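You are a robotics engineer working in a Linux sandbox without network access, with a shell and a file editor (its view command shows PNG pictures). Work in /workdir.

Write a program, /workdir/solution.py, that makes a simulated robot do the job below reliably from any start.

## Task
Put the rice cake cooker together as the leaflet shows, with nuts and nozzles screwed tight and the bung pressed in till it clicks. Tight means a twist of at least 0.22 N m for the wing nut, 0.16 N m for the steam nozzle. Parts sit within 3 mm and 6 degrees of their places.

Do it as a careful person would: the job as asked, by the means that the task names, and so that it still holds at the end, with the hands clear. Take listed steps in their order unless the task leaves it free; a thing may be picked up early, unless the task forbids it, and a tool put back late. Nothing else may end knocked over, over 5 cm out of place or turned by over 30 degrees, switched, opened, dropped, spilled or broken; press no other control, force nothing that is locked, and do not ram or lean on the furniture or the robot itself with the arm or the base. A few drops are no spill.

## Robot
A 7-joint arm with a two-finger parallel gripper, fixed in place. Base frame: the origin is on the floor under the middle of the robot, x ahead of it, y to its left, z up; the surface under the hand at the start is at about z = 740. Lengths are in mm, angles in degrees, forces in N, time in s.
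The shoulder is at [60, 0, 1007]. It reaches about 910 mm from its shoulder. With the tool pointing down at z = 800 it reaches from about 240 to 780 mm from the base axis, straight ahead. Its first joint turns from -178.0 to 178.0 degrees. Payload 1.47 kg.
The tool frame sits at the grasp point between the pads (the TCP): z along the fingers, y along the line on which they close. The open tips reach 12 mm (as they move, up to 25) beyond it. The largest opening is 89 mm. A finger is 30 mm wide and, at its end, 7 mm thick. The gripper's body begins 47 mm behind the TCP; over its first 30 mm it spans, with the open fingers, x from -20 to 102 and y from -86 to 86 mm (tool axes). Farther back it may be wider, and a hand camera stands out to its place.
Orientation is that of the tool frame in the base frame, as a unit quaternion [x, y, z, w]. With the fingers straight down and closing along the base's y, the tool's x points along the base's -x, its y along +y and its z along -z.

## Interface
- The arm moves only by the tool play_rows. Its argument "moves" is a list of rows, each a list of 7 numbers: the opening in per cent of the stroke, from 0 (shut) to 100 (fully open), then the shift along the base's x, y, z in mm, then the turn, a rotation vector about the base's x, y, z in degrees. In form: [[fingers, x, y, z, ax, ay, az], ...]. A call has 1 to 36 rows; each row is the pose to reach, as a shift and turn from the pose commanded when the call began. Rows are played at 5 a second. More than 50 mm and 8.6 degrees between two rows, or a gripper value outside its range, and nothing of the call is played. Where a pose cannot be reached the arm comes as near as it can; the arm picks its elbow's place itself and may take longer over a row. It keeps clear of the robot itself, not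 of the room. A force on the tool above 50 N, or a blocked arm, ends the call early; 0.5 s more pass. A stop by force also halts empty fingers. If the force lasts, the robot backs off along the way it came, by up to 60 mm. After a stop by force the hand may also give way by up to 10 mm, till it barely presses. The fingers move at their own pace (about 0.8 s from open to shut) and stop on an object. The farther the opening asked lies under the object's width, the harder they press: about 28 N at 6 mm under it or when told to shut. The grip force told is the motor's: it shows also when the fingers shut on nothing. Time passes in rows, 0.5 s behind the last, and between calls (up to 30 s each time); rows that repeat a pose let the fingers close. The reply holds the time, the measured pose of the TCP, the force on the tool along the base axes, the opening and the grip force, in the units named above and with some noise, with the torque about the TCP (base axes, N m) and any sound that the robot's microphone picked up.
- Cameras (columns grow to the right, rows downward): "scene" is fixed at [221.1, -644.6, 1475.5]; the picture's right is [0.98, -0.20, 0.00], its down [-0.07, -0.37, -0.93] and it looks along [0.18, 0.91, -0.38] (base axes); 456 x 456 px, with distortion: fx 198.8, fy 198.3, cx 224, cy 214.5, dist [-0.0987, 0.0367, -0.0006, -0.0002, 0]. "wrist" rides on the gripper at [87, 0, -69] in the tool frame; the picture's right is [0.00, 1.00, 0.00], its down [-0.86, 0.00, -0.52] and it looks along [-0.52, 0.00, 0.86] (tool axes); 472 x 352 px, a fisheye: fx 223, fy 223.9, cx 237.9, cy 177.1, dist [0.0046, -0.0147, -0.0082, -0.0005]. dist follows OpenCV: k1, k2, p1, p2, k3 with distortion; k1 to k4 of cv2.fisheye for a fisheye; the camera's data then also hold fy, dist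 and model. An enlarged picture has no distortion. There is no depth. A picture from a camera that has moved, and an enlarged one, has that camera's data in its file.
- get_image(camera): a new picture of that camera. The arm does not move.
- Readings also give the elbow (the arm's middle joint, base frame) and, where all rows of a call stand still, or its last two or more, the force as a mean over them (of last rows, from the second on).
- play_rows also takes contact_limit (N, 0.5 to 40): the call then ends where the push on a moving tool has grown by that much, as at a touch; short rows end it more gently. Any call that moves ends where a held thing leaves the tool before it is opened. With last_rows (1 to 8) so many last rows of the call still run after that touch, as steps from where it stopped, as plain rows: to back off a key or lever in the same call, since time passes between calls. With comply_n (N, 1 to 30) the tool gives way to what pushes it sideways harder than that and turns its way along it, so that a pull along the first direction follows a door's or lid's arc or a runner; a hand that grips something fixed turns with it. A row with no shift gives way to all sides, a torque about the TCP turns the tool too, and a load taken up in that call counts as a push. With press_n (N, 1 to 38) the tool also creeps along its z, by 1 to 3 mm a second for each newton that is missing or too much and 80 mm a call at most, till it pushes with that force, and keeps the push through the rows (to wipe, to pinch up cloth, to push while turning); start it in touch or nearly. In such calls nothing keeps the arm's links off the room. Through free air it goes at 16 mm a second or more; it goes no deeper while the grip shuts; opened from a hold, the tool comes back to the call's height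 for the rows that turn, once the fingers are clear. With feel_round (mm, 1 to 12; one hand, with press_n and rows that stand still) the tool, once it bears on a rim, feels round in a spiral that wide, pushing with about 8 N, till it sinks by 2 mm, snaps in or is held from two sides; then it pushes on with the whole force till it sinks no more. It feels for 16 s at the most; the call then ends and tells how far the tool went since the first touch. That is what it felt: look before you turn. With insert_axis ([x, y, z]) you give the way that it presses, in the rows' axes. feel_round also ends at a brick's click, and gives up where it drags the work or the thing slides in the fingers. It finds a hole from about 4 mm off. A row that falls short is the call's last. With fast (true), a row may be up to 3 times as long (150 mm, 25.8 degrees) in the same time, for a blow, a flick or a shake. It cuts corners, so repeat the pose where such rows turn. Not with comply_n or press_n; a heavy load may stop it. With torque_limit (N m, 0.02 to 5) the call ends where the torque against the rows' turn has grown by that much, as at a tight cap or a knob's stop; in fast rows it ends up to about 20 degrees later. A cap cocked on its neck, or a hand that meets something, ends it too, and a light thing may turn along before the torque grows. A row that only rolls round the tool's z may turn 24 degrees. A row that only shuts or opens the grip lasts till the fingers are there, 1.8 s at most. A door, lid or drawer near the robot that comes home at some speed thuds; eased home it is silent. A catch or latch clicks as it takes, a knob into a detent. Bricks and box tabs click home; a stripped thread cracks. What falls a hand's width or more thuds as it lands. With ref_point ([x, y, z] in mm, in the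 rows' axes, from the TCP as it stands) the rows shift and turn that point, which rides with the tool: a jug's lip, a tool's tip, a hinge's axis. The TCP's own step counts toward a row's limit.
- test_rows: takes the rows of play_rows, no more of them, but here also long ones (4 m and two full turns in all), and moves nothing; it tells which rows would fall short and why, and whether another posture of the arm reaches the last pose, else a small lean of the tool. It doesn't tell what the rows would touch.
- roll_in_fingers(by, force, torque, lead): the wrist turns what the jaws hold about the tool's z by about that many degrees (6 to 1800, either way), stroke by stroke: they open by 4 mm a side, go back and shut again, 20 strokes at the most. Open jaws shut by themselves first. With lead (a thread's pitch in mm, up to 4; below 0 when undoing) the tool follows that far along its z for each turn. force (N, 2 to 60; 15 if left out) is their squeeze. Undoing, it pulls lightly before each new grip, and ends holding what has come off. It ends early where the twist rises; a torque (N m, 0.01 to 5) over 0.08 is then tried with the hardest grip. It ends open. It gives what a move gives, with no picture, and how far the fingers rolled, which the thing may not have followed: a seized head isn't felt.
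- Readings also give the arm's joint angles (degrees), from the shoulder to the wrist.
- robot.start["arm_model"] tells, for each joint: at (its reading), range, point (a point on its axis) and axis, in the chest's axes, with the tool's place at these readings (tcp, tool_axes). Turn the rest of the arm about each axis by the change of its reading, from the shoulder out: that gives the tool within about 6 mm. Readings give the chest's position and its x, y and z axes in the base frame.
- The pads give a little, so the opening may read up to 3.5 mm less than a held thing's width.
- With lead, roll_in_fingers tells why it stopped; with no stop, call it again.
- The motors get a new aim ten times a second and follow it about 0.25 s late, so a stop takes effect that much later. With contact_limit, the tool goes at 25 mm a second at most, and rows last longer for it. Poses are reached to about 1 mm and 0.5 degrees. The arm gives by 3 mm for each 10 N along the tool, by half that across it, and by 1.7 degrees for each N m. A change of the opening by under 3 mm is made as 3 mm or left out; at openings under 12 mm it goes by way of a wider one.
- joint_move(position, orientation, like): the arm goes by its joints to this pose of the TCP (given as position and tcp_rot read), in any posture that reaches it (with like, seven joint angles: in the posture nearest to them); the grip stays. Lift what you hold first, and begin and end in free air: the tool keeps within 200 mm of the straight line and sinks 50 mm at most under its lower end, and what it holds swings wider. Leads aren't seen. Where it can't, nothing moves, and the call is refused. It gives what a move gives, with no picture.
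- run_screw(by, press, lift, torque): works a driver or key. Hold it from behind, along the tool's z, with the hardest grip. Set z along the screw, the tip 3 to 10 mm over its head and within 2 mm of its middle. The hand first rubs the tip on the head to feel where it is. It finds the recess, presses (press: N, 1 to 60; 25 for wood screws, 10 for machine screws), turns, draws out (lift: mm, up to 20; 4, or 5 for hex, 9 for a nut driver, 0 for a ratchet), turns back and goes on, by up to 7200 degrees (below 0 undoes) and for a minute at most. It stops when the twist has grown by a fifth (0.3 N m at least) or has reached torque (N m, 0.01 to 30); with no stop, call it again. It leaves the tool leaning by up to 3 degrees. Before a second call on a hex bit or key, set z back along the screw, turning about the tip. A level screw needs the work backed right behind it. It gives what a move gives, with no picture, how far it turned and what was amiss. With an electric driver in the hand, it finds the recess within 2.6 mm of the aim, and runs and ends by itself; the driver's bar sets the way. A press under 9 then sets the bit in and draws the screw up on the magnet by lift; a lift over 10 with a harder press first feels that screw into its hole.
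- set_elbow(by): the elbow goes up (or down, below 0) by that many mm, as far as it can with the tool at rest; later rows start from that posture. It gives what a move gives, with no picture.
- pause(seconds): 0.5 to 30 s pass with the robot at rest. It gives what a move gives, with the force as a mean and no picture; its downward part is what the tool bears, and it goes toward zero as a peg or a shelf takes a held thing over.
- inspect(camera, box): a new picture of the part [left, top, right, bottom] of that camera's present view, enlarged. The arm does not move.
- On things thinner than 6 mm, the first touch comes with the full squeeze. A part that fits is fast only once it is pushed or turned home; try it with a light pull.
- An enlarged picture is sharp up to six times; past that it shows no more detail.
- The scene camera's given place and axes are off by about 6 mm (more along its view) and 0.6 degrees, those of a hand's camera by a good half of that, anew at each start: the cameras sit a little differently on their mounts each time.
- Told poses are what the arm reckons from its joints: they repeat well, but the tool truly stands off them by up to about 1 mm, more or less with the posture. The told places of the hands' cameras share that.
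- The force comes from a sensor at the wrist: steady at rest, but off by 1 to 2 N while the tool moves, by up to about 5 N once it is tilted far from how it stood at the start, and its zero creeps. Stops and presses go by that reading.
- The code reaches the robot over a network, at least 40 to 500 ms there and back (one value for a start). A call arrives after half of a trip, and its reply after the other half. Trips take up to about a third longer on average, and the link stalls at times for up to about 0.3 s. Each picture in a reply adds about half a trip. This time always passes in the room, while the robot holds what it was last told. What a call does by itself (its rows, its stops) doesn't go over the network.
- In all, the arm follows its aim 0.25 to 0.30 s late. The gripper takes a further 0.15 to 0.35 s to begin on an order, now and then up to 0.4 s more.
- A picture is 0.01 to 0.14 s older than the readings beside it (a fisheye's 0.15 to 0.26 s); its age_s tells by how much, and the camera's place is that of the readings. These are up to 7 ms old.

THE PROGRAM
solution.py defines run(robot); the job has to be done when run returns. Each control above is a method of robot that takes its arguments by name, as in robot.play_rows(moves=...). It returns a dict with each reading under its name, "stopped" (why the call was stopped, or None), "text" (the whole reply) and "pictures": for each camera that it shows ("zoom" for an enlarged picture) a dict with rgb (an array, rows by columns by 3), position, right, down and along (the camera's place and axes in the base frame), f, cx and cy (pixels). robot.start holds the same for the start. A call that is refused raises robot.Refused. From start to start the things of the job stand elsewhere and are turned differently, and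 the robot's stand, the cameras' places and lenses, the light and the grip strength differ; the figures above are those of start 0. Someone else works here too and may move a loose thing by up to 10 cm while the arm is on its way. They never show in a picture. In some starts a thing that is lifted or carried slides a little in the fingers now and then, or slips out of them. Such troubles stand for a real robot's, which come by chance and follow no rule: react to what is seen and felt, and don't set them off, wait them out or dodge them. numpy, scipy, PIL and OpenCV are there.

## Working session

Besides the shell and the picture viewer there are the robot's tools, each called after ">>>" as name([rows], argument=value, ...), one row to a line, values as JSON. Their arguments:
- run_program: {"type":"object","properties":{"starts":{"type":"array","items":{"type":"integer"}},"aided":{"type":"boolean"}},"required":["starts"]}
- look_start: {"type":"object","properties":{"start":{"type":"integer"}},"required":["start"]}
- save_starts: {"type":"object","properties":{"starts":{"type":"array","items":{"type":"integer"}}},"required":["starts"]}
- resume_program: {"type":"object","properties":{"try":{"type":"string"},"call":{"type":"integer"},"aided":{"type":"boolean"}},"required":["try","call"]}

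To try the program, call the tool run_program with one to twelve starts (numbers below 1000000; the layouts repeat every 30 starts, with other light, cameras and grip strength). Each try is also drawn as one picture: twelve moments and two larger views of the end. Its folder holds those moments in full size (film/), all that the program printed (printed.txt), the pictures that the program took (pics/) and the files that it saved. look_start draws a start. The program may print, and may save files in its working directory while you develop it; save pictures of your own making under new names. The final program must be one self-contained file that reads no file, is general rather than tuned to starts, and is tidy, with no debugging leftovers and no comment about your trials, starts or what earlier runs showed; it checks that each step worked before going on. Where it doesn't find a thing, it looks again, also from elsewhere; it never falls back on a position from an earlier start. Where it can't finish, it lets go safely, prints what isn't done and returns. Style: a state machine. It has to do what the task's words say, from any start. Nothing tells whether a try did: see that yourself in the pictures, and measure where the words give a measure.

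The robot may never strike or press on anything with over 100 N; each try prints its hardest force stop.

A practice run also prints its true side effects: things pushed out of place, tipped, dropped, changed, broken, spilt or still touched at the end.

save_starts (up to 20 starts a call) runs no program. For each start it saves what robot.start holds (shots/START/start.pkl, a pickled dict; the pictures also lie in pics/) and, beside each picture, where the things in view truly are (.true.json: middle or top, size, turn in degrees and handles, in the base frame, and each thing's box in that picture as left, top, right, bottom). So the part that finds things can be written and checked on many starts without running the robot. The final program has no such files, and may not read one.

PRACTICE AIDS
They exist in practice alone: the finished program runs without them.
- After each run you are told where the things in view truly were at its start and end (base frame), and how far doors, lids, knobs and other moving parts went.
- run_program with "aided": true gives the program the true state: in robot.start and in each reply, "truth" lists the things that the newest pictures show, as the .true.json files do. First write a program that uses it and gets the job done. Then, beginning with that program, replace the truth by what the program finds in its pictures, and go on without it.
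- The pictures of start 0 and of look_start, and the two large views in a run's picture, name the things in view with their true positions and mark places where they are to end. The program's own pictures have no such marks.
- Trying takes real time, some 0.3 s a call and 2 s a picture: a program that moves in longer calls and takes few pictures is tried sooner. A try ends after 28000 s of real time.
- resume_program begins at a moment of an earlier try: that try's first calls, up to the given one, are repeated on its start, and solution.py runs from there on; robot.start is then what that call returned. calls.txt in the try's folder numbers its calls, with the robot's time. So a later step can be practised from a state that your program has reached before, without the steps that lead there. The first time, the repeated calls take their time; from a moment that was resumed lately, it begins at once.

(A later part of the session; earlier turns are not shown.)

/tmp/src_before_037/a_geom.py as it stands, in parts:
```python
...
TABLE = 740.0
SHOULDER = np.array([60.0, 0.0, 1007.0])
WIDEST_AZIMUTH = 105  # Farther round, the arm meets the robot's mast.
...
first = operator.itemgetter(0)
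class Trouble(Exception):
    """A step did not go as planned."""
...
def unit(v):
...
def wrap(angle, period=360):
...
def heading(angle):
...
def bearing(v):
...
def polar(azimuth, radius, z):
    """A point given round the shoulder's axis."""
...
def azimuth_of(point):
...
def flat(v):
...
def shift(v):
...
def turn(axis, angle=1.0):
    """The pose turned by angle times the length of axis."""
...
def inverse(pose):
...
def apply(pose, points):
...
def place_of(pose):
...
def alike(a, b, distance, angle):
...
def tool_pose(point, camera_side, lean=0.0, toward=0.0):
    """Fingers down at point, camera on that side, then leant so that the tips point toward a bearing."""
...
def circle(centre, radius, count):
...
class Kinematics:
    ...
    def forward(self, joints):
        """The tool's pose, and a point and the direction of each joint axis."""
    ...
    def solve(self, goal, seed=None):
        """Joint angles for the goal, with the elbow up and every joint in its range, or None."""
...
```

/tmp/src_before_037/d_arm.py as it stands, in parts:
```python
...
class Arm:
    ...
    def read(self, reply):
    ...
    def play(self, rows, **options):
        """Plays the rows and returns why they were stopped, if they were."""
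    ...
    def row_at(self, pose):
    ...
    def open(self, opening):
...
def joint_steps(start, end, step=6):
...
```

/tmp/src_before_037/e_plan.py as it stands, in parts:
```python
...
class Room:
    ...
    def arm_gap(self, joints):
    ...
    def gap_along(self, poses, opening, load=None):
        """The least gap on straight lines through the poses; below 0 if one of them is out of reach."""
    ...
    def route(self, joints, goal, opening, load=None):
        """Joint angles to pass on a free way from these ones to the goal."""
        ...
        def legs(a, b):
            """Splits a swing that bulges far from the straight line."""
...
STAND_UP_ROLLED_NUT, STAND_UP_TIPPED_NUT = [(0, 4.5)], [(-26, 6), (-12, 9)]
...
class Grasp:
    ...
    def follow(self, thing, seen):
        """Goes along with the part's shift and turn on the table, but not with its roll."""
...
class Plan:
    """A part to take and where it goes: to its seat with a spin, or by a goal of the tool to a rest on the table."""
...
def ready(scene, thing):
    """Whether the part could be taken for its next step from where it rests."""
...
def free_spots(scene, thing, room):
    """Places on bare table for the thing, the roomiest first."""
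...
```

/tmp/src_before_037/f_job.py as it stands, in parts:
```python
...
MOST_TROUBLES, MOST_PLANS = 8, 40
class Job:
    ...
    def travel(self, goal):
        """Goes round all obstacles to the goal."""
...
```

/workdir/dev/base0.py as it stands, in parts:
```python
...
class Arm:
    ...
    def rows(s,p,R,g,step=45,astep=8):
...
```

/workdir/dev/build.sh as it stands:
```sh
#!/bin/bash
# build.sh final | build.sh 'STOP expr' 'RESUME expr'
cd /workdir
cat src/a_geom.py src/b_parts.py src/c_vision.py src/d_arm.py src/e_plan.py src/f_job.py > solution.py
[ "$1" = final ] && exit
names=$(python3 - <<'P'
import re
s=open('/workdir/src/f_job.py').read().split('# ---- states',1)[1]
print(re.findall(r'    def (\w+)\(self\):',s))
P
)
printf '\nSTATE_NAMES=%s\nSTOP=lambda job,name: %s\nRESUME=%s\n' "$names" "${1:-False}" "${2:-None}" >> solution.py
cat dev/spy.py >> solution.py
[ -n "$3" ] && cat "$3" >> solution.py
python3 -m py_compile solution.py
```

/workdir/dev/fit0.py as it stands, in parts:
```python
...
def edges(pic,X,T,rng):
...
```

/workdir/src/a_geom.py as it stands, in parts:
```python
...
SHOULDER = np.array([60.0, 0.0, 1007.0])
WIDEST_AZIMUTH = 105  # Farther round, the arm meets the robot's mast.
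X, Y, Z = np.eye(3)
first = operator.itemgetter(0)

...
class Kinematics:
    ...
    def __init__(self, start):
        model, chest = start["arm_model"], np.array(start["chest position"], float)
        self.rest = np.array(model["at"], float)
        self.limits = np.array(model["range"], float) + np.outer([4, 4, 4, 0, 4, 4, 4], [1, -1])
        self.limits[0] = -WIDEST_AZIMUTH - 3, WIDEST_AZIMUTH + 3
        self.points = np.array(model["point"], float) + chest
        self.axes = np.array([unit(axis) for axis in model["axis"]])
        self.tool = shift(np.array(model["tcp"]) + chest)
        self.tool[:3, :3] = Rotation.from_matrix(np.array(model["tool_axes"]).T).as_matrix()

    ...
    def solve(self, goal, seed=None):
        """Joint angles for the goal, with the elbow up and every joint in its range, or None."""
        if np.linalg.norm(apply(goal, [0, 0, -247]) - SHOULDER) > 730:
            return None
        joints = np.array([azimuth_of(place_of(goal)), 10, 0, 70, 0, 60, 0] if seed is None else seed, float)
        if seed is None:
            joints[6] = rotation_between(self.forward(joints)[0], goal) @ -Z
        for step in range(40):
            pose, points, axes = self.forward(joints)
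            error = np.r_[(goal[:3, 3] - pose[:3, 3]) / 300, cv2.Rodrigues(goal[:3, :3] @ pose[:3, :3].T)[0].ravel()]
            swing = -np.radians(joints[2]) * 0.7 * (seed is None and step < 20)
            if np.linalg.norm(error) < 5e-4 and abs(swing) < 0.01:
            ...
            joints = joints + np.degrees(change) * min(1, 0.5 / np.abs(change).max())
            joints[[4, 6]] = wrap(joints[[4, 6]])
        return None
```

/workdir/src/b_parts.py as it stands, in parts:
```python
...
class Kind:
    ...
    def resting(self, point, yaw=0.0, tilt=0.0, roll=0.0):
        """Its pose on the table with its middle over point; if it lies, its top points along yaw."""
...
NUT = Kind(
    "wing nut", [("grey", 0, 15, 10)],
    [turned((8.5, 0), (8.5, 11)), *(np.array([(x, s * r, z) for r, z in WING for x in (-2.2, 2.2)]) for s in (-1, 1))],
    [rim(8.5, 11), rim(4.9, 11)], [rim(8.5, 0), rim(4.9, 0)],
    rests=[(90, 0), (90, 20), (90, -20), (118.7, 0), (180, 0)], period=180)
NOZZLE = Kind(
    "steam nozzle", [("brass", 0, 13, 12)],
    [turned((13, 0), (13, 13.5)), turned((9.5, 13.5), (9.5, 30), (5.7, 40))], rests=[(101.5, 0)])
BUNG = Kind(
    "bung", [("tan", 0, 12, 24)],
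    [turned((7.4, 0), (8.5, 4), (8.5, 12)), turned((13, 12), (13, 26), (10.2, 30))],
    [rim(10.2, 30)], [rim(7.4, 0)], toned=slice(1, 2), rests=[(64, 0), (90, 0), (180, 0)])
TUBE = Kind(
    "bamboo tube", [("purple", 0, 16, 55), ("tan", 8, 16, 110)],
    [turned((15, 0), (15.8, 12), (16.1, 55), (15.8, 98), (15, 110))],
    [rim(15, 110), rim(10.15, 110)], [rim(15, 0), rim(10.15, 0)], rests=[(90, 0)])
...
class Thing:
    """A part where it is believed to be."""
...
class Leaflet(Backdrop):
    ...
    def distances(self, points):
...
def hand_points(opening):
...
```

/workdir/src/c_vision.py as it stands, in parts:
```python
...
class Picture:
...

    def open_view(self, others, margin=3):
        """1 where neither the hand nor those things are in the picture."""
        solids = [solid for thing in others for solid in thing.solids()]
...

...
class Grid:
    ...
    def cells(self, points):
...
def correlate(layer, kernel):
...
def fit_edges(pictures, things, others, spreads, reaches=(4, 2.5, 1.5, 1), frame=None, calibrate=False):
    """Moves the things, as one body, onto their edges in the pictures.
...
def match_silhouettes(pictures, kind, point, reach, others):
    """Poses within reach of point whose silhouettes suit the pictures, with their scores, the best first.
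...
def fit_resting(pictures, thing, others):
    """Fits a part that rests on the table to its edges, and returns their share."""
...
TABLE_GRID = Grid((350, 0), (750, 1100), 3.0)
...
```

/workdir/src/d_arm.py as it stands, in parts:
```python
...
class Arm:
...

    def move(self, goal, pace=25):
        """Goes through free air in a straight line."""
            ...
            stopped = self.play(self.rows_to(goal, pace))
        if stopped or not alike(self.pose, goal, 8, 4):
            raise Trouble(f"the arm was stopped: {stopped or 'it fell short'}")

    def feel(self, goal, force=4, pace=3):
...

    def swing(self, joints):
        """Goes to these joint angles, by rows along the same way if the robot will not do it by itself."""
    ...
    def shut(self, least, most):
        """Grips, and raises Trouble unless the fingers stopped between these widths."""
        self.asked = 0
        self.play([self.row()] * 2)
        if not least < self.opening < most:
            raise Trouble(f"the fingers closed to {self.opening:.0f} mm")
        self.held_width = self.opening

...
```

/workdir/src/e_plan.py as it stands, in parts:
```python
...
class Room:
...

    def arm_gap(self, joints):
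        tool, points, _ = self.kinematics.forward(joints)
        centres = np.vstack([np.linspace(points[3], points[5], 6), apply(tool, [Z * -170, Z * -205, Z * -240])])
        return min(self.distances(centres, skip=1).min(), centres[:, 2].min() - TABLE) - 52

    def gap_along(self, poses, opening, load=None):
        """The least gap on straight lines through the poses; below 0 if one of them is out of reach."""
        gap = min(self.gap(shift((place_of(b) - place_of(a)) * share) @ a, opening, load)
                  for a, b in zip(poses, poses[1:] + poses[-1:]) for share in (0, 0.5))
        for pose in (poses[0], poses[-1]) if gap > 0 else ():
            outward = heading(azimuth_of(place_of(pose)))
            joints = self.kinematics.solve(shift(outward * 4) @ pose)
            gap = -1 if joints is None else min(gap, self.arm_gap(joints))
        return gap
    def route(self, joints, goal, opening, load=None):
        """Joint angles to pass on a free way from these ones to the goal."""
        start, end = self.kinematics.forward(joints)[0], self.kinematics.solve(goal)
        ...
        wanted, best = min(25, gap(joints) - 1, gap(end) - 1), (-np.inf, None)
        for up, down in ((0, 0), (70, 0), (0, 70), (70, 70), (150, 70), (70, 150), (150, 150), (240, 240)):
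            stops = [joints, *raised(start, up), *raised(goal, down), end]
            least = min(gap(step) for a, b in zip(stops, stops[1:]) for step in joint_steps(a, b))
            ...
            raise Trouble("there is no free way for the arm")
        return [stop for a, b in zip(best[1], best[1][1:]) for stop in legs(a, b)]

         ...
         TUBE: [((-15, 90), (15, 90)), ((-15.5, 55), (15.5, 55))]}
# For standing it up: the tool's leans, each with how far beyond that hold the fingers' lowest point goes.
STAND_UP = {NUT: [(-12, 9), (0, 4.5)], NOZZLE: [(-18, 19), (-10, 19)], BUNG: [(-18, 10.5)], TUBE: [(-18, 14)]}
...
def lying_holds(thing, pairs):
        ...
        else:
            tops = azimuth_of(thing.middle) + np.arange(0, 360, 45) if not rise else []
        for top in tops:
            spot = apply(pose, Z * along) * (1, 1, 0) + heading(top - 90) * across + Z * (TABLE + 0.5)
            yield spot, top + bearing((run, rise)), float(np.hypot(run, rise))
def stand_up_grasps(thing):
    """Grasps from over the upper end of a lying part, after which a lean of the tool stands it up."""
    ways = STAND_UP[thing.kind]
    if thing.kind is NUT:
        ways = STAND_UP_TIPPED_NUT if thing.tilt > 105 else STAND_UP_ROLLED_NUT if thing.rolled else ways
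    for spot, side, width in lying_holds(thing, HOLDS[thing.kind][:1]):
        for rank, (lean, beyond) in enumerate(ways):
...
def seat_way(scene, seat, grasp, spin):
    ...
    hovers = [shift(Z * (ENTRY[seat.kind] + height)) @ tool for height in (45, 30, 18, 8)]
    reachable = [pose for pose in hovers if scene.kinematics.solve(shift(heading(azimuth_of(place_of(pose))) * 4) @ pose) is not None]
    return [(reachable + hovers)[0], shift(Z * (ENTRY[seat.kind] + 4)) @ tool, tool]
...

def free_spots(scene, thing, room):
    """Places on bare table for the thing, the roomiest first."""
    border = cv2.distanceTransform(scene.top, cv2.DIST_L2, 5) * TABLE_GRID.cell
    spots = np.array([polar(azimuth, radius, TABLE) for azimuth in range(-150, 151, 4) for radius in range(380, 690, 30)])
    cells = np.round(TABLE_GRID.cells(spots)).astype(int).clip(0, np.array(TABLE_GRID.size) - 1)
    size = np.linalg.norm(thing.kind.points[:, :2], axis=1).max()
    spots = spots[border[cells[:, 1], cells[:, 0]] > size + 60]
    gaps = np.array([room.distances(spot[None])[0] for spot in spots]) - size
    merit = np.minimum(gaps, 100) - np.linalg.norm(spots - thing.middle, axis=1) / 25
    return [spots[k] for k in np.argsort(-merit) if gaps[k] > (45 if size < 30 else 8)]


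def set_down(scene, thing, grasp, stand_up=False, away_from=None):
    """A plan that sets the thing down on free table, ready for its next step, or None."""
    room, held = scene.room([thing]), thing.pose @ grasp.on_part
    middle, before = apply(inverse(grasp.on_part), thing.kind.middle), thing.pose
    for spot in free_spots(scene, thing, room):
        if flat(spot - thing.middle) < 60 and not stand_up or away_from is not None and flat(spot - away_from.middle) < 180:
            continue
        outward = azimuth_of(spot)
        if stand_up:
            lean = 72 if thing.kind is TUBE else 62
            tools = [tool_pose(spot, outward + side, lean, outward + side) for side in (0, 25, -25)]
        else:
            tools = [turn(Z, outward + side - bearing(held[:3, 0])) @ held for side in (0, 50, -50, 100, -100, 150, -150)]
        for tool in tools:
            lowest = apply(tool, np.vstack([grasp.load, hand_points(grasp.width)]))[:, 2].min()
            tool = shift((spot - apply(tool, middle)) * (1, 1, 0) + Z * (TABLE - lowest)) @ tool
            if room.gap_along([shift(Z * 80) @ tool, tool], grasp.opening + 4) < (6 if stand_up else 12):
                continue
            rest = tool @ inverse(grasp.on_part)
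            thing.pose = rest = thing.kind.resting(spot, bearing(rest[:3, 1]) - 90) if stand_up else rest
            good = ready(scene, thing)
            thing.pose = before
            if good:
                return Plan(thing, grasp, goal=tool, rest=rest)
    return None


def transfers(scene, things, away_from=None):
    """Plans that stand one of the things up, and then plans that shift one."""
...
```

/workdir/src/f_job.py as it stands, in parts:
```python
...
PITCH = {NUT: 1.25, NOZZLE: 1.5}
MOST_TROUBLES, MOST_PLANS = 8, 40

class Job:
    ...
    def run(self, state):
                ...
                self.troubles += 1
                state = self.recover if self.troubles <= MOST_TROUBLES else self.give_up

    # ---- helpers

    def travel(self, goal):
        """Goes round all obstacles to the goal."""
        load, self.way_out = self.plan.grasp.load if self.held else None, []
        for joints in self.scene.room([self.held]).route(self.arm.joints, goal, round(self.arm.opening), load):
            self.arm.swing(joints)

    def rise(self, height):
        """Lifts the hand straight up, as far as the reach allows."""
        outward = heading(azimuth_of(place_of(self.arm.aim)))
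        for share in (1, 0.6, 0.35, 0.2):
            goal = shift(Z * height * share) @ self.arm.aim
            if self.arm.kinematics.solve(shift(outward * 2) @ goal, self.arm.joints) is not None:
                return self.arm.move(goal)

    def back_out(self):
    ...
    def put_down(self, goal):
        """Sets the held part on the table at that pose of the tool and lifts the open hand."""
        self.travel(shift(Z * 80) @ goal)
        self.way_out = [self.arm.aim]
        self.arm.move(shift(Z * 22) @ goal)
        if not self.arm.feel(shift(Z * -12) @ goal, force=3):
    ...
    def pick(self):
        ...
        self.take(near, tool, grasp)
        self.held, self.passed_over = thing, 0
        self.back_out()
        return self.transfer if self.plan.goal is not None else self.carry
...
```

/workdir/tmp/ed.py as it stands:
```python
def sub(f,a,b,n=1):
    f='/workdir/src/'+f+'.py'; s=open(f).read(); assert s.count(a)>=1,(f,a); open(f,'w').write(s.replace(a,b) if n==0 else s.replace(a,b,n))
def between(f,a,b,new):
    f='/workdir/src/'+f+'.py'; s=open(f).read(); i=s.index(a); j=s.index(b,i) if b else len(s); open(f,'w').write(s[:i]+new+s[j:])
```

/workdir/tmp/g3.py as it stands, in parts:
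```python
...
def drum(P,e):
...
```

View /workdir/tmp/a.png

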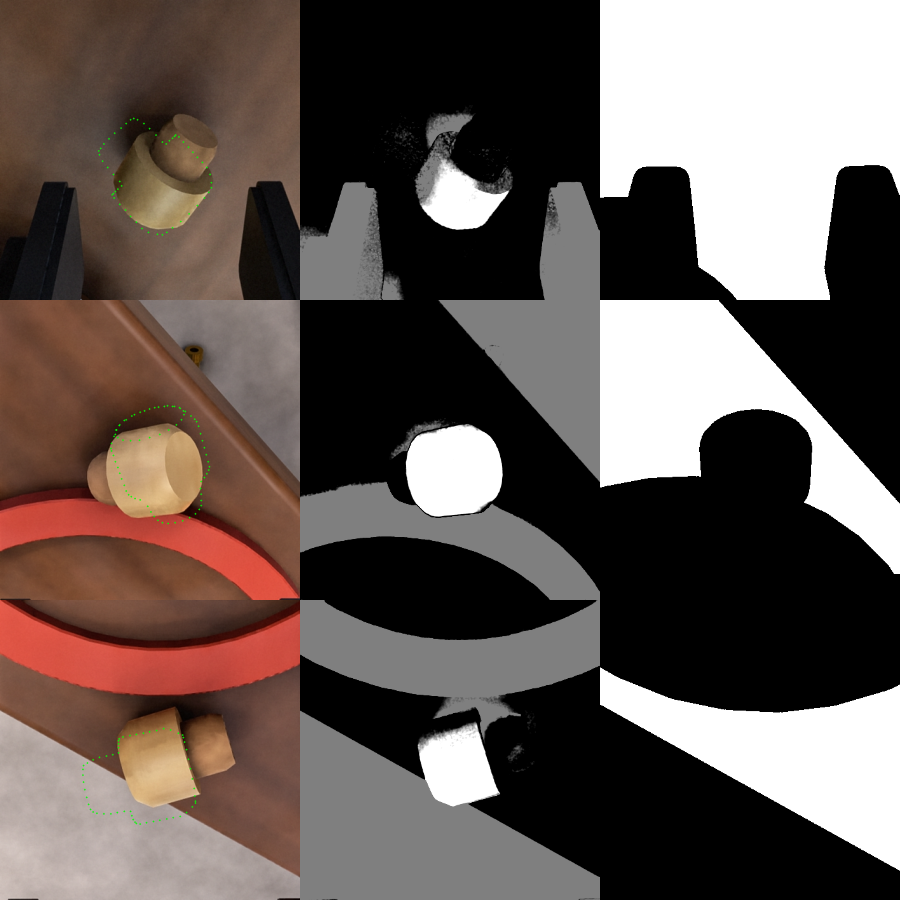

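```bash
cd /workdir; cat > tmp/e3.py <<'P'
exec(open('/workdir/tmp/ed.py').read())
between('c_vision','def fit_resting','def match_yaw','''def fit_resting(pictures, guess, others, widely=False):
    """A part that rests on the table, fitted to its edges, and their share."""
    kind, lying, thing = guess.kind, 45 < guess.tilt < 135, Thing(guess.kind, guess.pose)
    spreads = (10, 10, 0, 8 * (kind is NUT and abs(thing.tilt - 90) < 5), 0, 15 * bool(kind.period or lying))
    reaches = (9, 6, 4, 2.5, 1.5, 1) if widely or kind.radius > 60 else (3, 2, 1.2, 1)
    return fit_edges(pictures, [thing], others, spreads, reaches, shift(thing.middle) @ turn(Z, thing.yaw))[0], thing


def recognise(pictures, guess, reach, others):
    """The part within reach of the guess, however it rests, and its share of edges."""
    kind, (share, seen) = guess.kind, fit_resting(pictures, guess, others)
    if kind.radius < 60 and share < 0.93:
        matches = match_silhouettes(pictures, kind, guess.middle, reach, others)
        starts = [Thing(kind, shift(offset) @ guess.pose) for offset in circle(0 * Z, 5, 4)]
        starts += [thing for score, thing in matches[:14] if score > max(0.15, matches[0][0] - 0.2)]
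        for widely in (False, True):
            other_share, other = max((fit_resting(pictures, start, others, widely) for start in starts), key=first)
            if other_share > share + 0.03:
                share, seen = other_share, other
            if share > 0.8:
                break
    if seen.tilt < 45 and guess.tilt < 45:
        seen.pose = seen.pose @ turn(Z, guess.yaw - seen.yaw + (wrap(seen.yaw - guess.yaw, kind.period) if kind.period else 0))
    return share, seen


''')
P
python3 tmp/e3.py
python3 tmp/w3.py bung nozzle > tmp/o1.txt 2>&1 & python3 tmp/w3.py nut tube > tmp/o2.txt 2>&1; wait; cat tmp/o1.txt tmp/o2.txt; cat src/a_geom.py src/b_parts.py src/c_vision.py | sed -n 663,666p
```

```text
[(0.58, 64, -150), (0.57, 64, -250), (0.57, 90, 80), (0.56, 64, -240), (0.54, 90, -100), (0.53, 90, 50)]
BAD start2 582 bung 0.70 err[-3.1  4.2  0.2] yaw -76 tilt 64/90 roll 0/[738.0, 768.0]
209 bad 1 time 0.3 max 2.0
<string>:665: RuntimeWarning: invalid value encountered in divide
<string>:666: RuntimeWarning: invalid value encountered in divide
241 bad 0 time 1.0 max 2.7
                inside, whole = shadow(solids[kind.toned], eye, height), shadow(solids, eye, height)
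                band = cv2.dilate(inside, cv2.getStructuringElement(cv2.MORPH_ELLIPSE, (11, 11))) * (1 - whole)
                total = total + correlate(layer, inside / inside.sum() - band / band.sum())
                weight = weight + correlate(seen, (inside / inside.sum() + band / band.sum()) / 2)
```

```bash
cd /workdir; cat > tmp/e4.py <<'P'
exec(open('/workdir/tmp/ed.py').read())
sub('c_vision','''                total = total + correlate(layer, inside / inside.sum() - band / band.sum())
                weight = weight + correlate(seen, (inside / inside.sum() + band / band.sum()) / 2)
''','''                inside, band = inside / max(inside.sum(), 1), band / max(band.sum(), 1)
                total, weight = total + correlate(layer, inside - band), weight + correlate(seen, (inside + band) / 2)
''')
sub('a_geom','''WIDEST_AZIMUTH = 105  # Farther round, the arm meets the robot's mast.
''','''WIDEST_AZIMUTH = 105  # Farther round, the arm meets the robot's mast.
FARTHEST_LEAN_BACK = -40  # Farther back, the upper arm meets the robot's body.
''')
sub('a_geom','''WIDEST_AZIMUTH + 3
''','''WIDEST_AZIMUTH + 3
        self.limits[1, 0] = FARTHEST_LEAN_BACK
''')
between('d_arm','    def swing','    def open','''    def follow(self, stops):
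        """Goes at a walking pace, by rows, along the way that the joints take through the stops."""
        poses = [self.kinematics.forward(step)[0] for a, b in zip(stops, stops[1:]) for step in joint_steps(a, b, 0.4)]
        way = [self.aim]
        for pose, after in zip(poses, poses[1:]):
            if not alike(way[-1], after, 24, 7.5):
                way.append(pose)
        way = way[1:] + poses[-1:]
        for piece in (way[k:k + 20] for k in range(0, len(way), 20)):
            self.arrive(piece[-1], self.play([self.row_at(pose) for pose in piece]))
        if abs(self.joints[2]) > 20:
            self.read(self.robot.set_elbow(by=200))

    def swing(self, start, end):
        """Goes briskly from one set of joint angles to another. What the robot refuses is halved, and at last done by rows."""
        goal = self.kinematics.forward(end)[0]
        try:
            reply = self.robot.joint_move(position=place_of(goal).tolist(), like=end.tolist(),
                                          orientation=Rotation.from_matrix(goal[:3, :3]).as_quat().tolist())
        except self.robot.Refused:
            if np.abs(end - start).max() < 30:
                return self.follow([start, end])
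            self.swing(start, (start + end) / 2)
            return self.swing((start + end) / 2, end)
        self.aim = goal
        self.arrive(goal, self.read(reply))

''')
sub('d_arm','''        if stopped or not alike(self.pose, goal, 8, 4):
            raise Trouble(f"the arm was stopped: {stopped or 'it fell short'}")
''','''        self.arrive(goal, stopped)
''')
sub('d_arm','''    def move(self, goal, pace=25):''','''    def arrive(self, goal, stopped):
        if stopped or not alike(self.pose, goal, 8, 4):
            raise Trouble(f"the arm was stopped: {stopped or 'it fell short'}")

    def move(self, goal, pace=25):''')
sub('d_arm','''        self.asked = 0
        self.play([self.row()] * 2)
        if not least < self.opening < most:
            raise Trouble(f"the fingers closed to {self.opening:.0f} mm")
''','''        for self.asked in (least - 3, 0) if least > 30 else (0,):
            self.play([self.row()] * 2)
            if not least < self.opening < most:
                raise Trouble(f"the fingers closed to {self.opening:.0f} mm")
''')
between('e_plan','    def arm_gap','    def gap_along','''    def arm_gap(self, joints):
        """The same for the forearm, which bulges to one side, and the wrist."""
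        tool, points, axes = self.kinematics.forward(joints)
        forearm = np.linspace(points[3], points[5], 6)
        centres = np.vstack([forearm, forearm[3:] - 45 * axes[5], apply(tool, [Z * -170, Z * -205, Z * -240])])
        return min(self.distances(centres, skip=1).min(), centres[:, 2].min() - TABLE) - 52

''')
sub('e_plan','"""Joint angles to pass on a free way from these ones to the goal."""','"""Joint angles to pass on a free way from these ones to the goal, as low as there is one."""')
sub('e_plan','''        for up, down in ((0, 0), (70, 0), (0, 70), (70, 70), (150, 70), (70, 150), (150, 150), (240, 240)):
''','''        for up, down in sorted(itertools.product((0, 40, 90, 160, 240), repeat=2), key=sum):
''')
sub('e_plan','''        return [stop for a, b in zip(best[1], best[1][1:]) for stop in legs(a, b)]''','''        return [joints] + [stop for a, b in zip(best[1], best[1][1:]) for stop in legs(a, b)]''')
between('e_plan','# For standing it up','LEANS =','''# For standing it up from a tilt: the tool's leans, each with how far beyond that hold the fingers' lowest point goes.
STAND_UP = {NUT: {90: [(-12, 9), (0, 4.5)], 119: [(-26, 6), (-12, 9)]}, NOZZLE: {101: [(-18, 19), (-10, 19)]},
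            BUNG: {64: [(0, 4.5)], 90: [(-18, 10.5)]}, TUBE: {90: [(-18, 14)]}}
''')
sub('e_plan','''        else:
            tops = azimuth_of(thing.middle) + np.arange(0, 360, 45) if not rise else []
''','''        else:
            tops = thing.yaw + np.arange(0, 360, thing.kind.period or 45) if not rise else []
''')
sub('e_plan','''    ways = STAND_UP[thing.kind]
    if thing.kind is NUT:
        ways = STAND_UP_TIPPED_NUT if thing.tilt > 105 else STAND_UP_ROLLED_NUT if thing.rolled else ways
''','''    ways = STAND_UP[thing.kind][min(STAND_UP[thing.kind], key=lambda tilt: abs(tilt - thing.tilt))]
    ways = [way for way in ways if way[0] == 0 or not thing.rolled]
''')
between('e_plan','def free_spots','def transfers','''def free_spots(scene, thing, room):
    """Places on bare table for the thing: roomy, near it, and where it would stay in reach if it fell, first."""
    border = cv2.distanceTransform(scene.top, cv2.DIST_L2, 5) * TABLE_GRID.cell
    size, found = np.linalg.norm(thing.kind.points[:, :2], axis=1).max(), []
    for azimuth, radius in itertools.product(range(-WIDEST_AZIMUTH, WIDEST_AZIMUTH, 3), range(380, 690, 25)):
        spot = polar(azimuth, radius, TABLE)
        column, row = np.round(TABLE_GRID.cells(spot)).astype(int)
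        gap = room.distances(spot[None])[0] - size if border[row, column] > size + 60 else 0
        if gap > (45 if size < 30 else 8):
            past_cooker = min(flat(point - scene.drum.middle) for point in np.linspace(thing.middle, spot, 8)[1:])
            safety = min(border[row, column], 800 - radius, 200) + min(past_cooker, 180)
            found.append((min(gap, 90) + safety / 2 - flat(spot - thing.middle) / 8, spot))
    return [spot for _, spot in sorted(found, key=first, reverse=True)]


def set_down(scene, thing, grasp, stand_up=False, away_from=None):
    """A plan that sets the thing down on free table, ready for its next step, or None."""
    room, held = scene.room([thing]), thing.pose @ grasp.on_part
    middle, before = apply(inverse(grasp.on_part), thing.kind.middle), thing.pose
    for spot in free_spots(scene, thing, room):
        if flat(spot - thing.middle) < 60 and not stand_up or away_from is not None and flat(spot - away_from.middle) < 180:
            continue
        outward = azimuth_of(spot)
        if stand_up:
            tools = [tool_pose(spot, outward, 72 if thing.kind is TUBE else 62, outward)]
        else:
            tools = [turn(Z, outward + side - bearing(held[:3, 0])) @ held for side in (0, 50, -50, 100, -100, 150, -150)]
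        for tool in tools:
            lowest = apply(tool, np.vstack([grasp.load, hand_points(grasp.width)]))[:, 2].min()
            tool = shift((spot - apply(tool, middle)) * (1, 1, 0) + Z * (TABLE - lowest)) @ tool
            if room.gap_along([shift(Z * 80) @ tool, tool], grasp.opening + 4) < (6 if stand_up else 12):
                continue
            rest = tool @ inverse(grasp.on_part)
            thing.pose = rest = thing.kind.resting(place_of(rest), bearing(rest[:3, 1]) - 90) if stand_up else rest
            good = ready(scene, thing)
            thing.pose = before
            if good:
                return Plan(thing, grasp, goal=tool, rest=rest)
    return None


''')
between('f_job','    def travel','    def rise','''    def travel(self, goal):
        """Goes round all obstacles to the goal, gently if something is held."""
        load, self.way_out = self.plan.grasp.load if self.held else None, []
        stops = self.scene.room([self.held]).route(self.arm.joints, goal, round(self.arm.opening), load)
        if self.held:
            return self.arm.follow(stops)
        for start, end in zip(stops, stops[1:]):
            self.arm.swing(start, end)

    def roomy(self, pose):
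        """Whether the hand and what it holds are well clear of all things at that pose."""
        return self.scene.room([self.held]).gap(pose, round(self.arm.opening), self.plan.grasp.load) > 25

''')
sub('f_job','''        self.travel(shift(Z * 80) @ goal)
        self.way_out = [self.arm.aim]
''','''        low, high = shift(Z * LOW_CARRY) @ goal, shift(Z * 80) @ goal
        self.travel(low if self.roomy(low) else high)
        self.way_out = [high]
''')
sub('f_job','''        self.held, self.passed_over = thing, 0
''','''        self.held, self.passed_over, low = thing, 0, shift(Z * LOW_CARRY) @ tool
        if self.roomy(low):
            self.way_out = [low]
''')
sub('f_job','MOST_TROUBLES, MOST_PLANS','LOW_CARRY = 32\nMOST_TROUBLES, MOST_PLANS')
sub('f_job','''                state = self.recover if self.troubles <= MOST_TROUBLES else self.give_up
''','''                if self.troubles > MOST_TROUBLES:
                    state = self.give_up
                else:
                    state = self.survey if state == self.recover and not self.held else self.recover
''')
P
python3 tmp/e4.py; sed -i 's/st\[.legs.\]+=len(R)/st["legs"]+=len(R)-1/' tmp/p2.py
(python3 tmp/p2.py 0 1 2 3 4 5 6 7 8 9 > tmp/o1.txt 2>&1 &  python3 tmp/p2.py 10 11 12 13 14 15 16 17 18 19 > tmp/o2.txt 2>&1; wait); cat tmp/o1.txt tmp/o2.txt
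```

```text
0 PL12 RI LI24 PULL47 u12 NU sh0 u12 NU u10 NO sh44 u18 NO sh24 u10 NO BU TU TU TU | 7s w0.9
1 PL RI LI u0 NU sh36 u12 NU u10 NO u18 NO u18 NO BU TU TU TU | 3s w0.5
2 PL RI LI36 u12 NU u12 NU u18 NO u18 NO sh24 u18 NO sh12 BU TU TU TU12 | 5s w0.6
3 PL RI LI NU u12 NU u18 NO u10 NO sh12 u18 NO BU TU TU TU | 3s w0.2
4 PL RI LI u12 NU <a pose is out of reach> sh0 u12 NU u18 NO u18 NO sh12 u18 NO BU TU TU TU | 3s w0.8
5 PL RI LI u12 NU u12 NU sh24 u18 NO sh24 u18 NO sh24 u18 NO BU TU TU TU | 6s w0.9
6 PL RI LI12 u12 NU sh12 u12 NU u18 NO u10 NO u18 NO BU TU TU TU | 3s w0.3
7 PL RI LI u12 NU u12 NU sh24 u10 NO sh12 u18 NO sh12 u18 NO sh12 BU TU TU TU | 5s w0.6
8 PL RI LI12 NU sh12 u12 NU u18 NO u18 NO sh24 u18 NO BU TU TU TU | 3s w0.2
9 PL RI LI24 u12 NU sh12 u12 NU u18 NO u18 NO sh24 u18 NO BU TU TU TU12 | 6s w0.9
10 PL12 RI LI12 u12 NU u12 NU u18 NO u18 NO sh0 u10 NO BU TU TU TU | 3s w0.2
11 PL RI LI u12 NU sh0 u12 NU u18 NO u18 NO sh0 u18 NO sh24 BU TU TU TU | 4s w0.4
12 PL RI LI u12 NU sh12 u12 NU u18 NO u18 NO <a pose is out of reach> sh12 u18 NO BU TU TU TU | 4s w0.8
13 PL RI LI u12 NU u12 NU u18 NO u18 NO sh12 u18 NO BU TU TU TU | 3s w0.3
14 PL12 RI LI12 u12 NU sh12 u12 NU u18 NO sh24 u18 NO sh36 u18 NO BU TU TU TU12 | 5s w0.6
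15 PL RI LI sh24 u12 NU sh12 u12 NU u18 NO u10 NO sh44 u18 NO BU TU TU TU | 6s w0.7
16 PL RI LI sh36 u12 NU sh0 u12 NU u10 NO sh24 u18 NO sh44 u18 NO sh12 BU TU TU TU | 5s w0.9
17 PL RI LI u12 NU sh44 u12 NU u18 NO u18 NO u18 NO sh12 BU TU TU TU12 | 4s w0.7
18 PL RI LI u12 NU sh24 u12 NU u18 NO u18 NO u18 NO BU TU TU TU | 3s w0.7
19 PL RI LI36 u12 NU sh36 u0 NU u18 NO u18 NO sh24 u18 NO BU TU TU TU12 | 5s w0.7
```

```bash
cd /workdir; cat > tmp/e5.py <<'P'
exec(open('/workdir/tmp/ed.py').read())
sub('a_geom','''            joints[[4, 6]] = wrap(joints[[4, 6]])
        return None
''','''            joints[[4, 6]] = wrap(joints[[4, 6]])
        return None

    def solve_safely(self, goal, seed=None):
        """The same, but None also where the goal is within 4 mm of the edge of the arm's reach."""
        wrist = (apply(goal, [0, 0, -247]) - SHOULDER) * (1, 1, 0)
        return self.solve(shift(unit(wrist) * np.copysign(4, flat(wrist) - 400)) @ goal, seed)
''')
sub('e_plan','''            outward = heading(azimuth_of(place_of(pose)))
            joints = self.kinematics.solve(shift(outward * 4) @ pose)
''','''            joints = self.kinematics.solve_safely(pose)
''')
sub('e_plan','scene.kinematics.solve(shift(heading(azimuth_of(place_of(pose))) * 4) @ pose)','scene.kinematics.solve_safely(pose)')
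sub('f_job','''        outward = heading(azimuth_of(place_of(self.arm.aim)))
''','')
sub('f_job','self.arm.kinematics.solve(shift(outward * 2) @ goal, self.arm.joints)','self.arm.kinematics.solve_safely(goal, self.arm.joints)')
P
python3 tmp/e5.py; python3 tmp/p2.py 4 12 0 1; dev/build.sh "job.troubles>=4"
```

```text
4 PL RI LI u12 NU sh12 u12 NU u18 NO u18 NO sh12 u18 NO BU TU TU TU | 4s w0.8
12 PL RI LI u12 NU sh12 u12 NU u18 NO u18 NO sh0 u18 NO BU TU TU TU | 4s w0.7
0 PL12 RI LI24 PULL47 u12 NU sh0 u12 NU u10 NO sh44 u18 NO sh24 u10 NO BU TU TU TU | 7s w1.0
1 PL RI LI u0 NU sh36 u12 NU u10 NO u18 NO u18 NO BU TU TU TU | 4s w0.4
```

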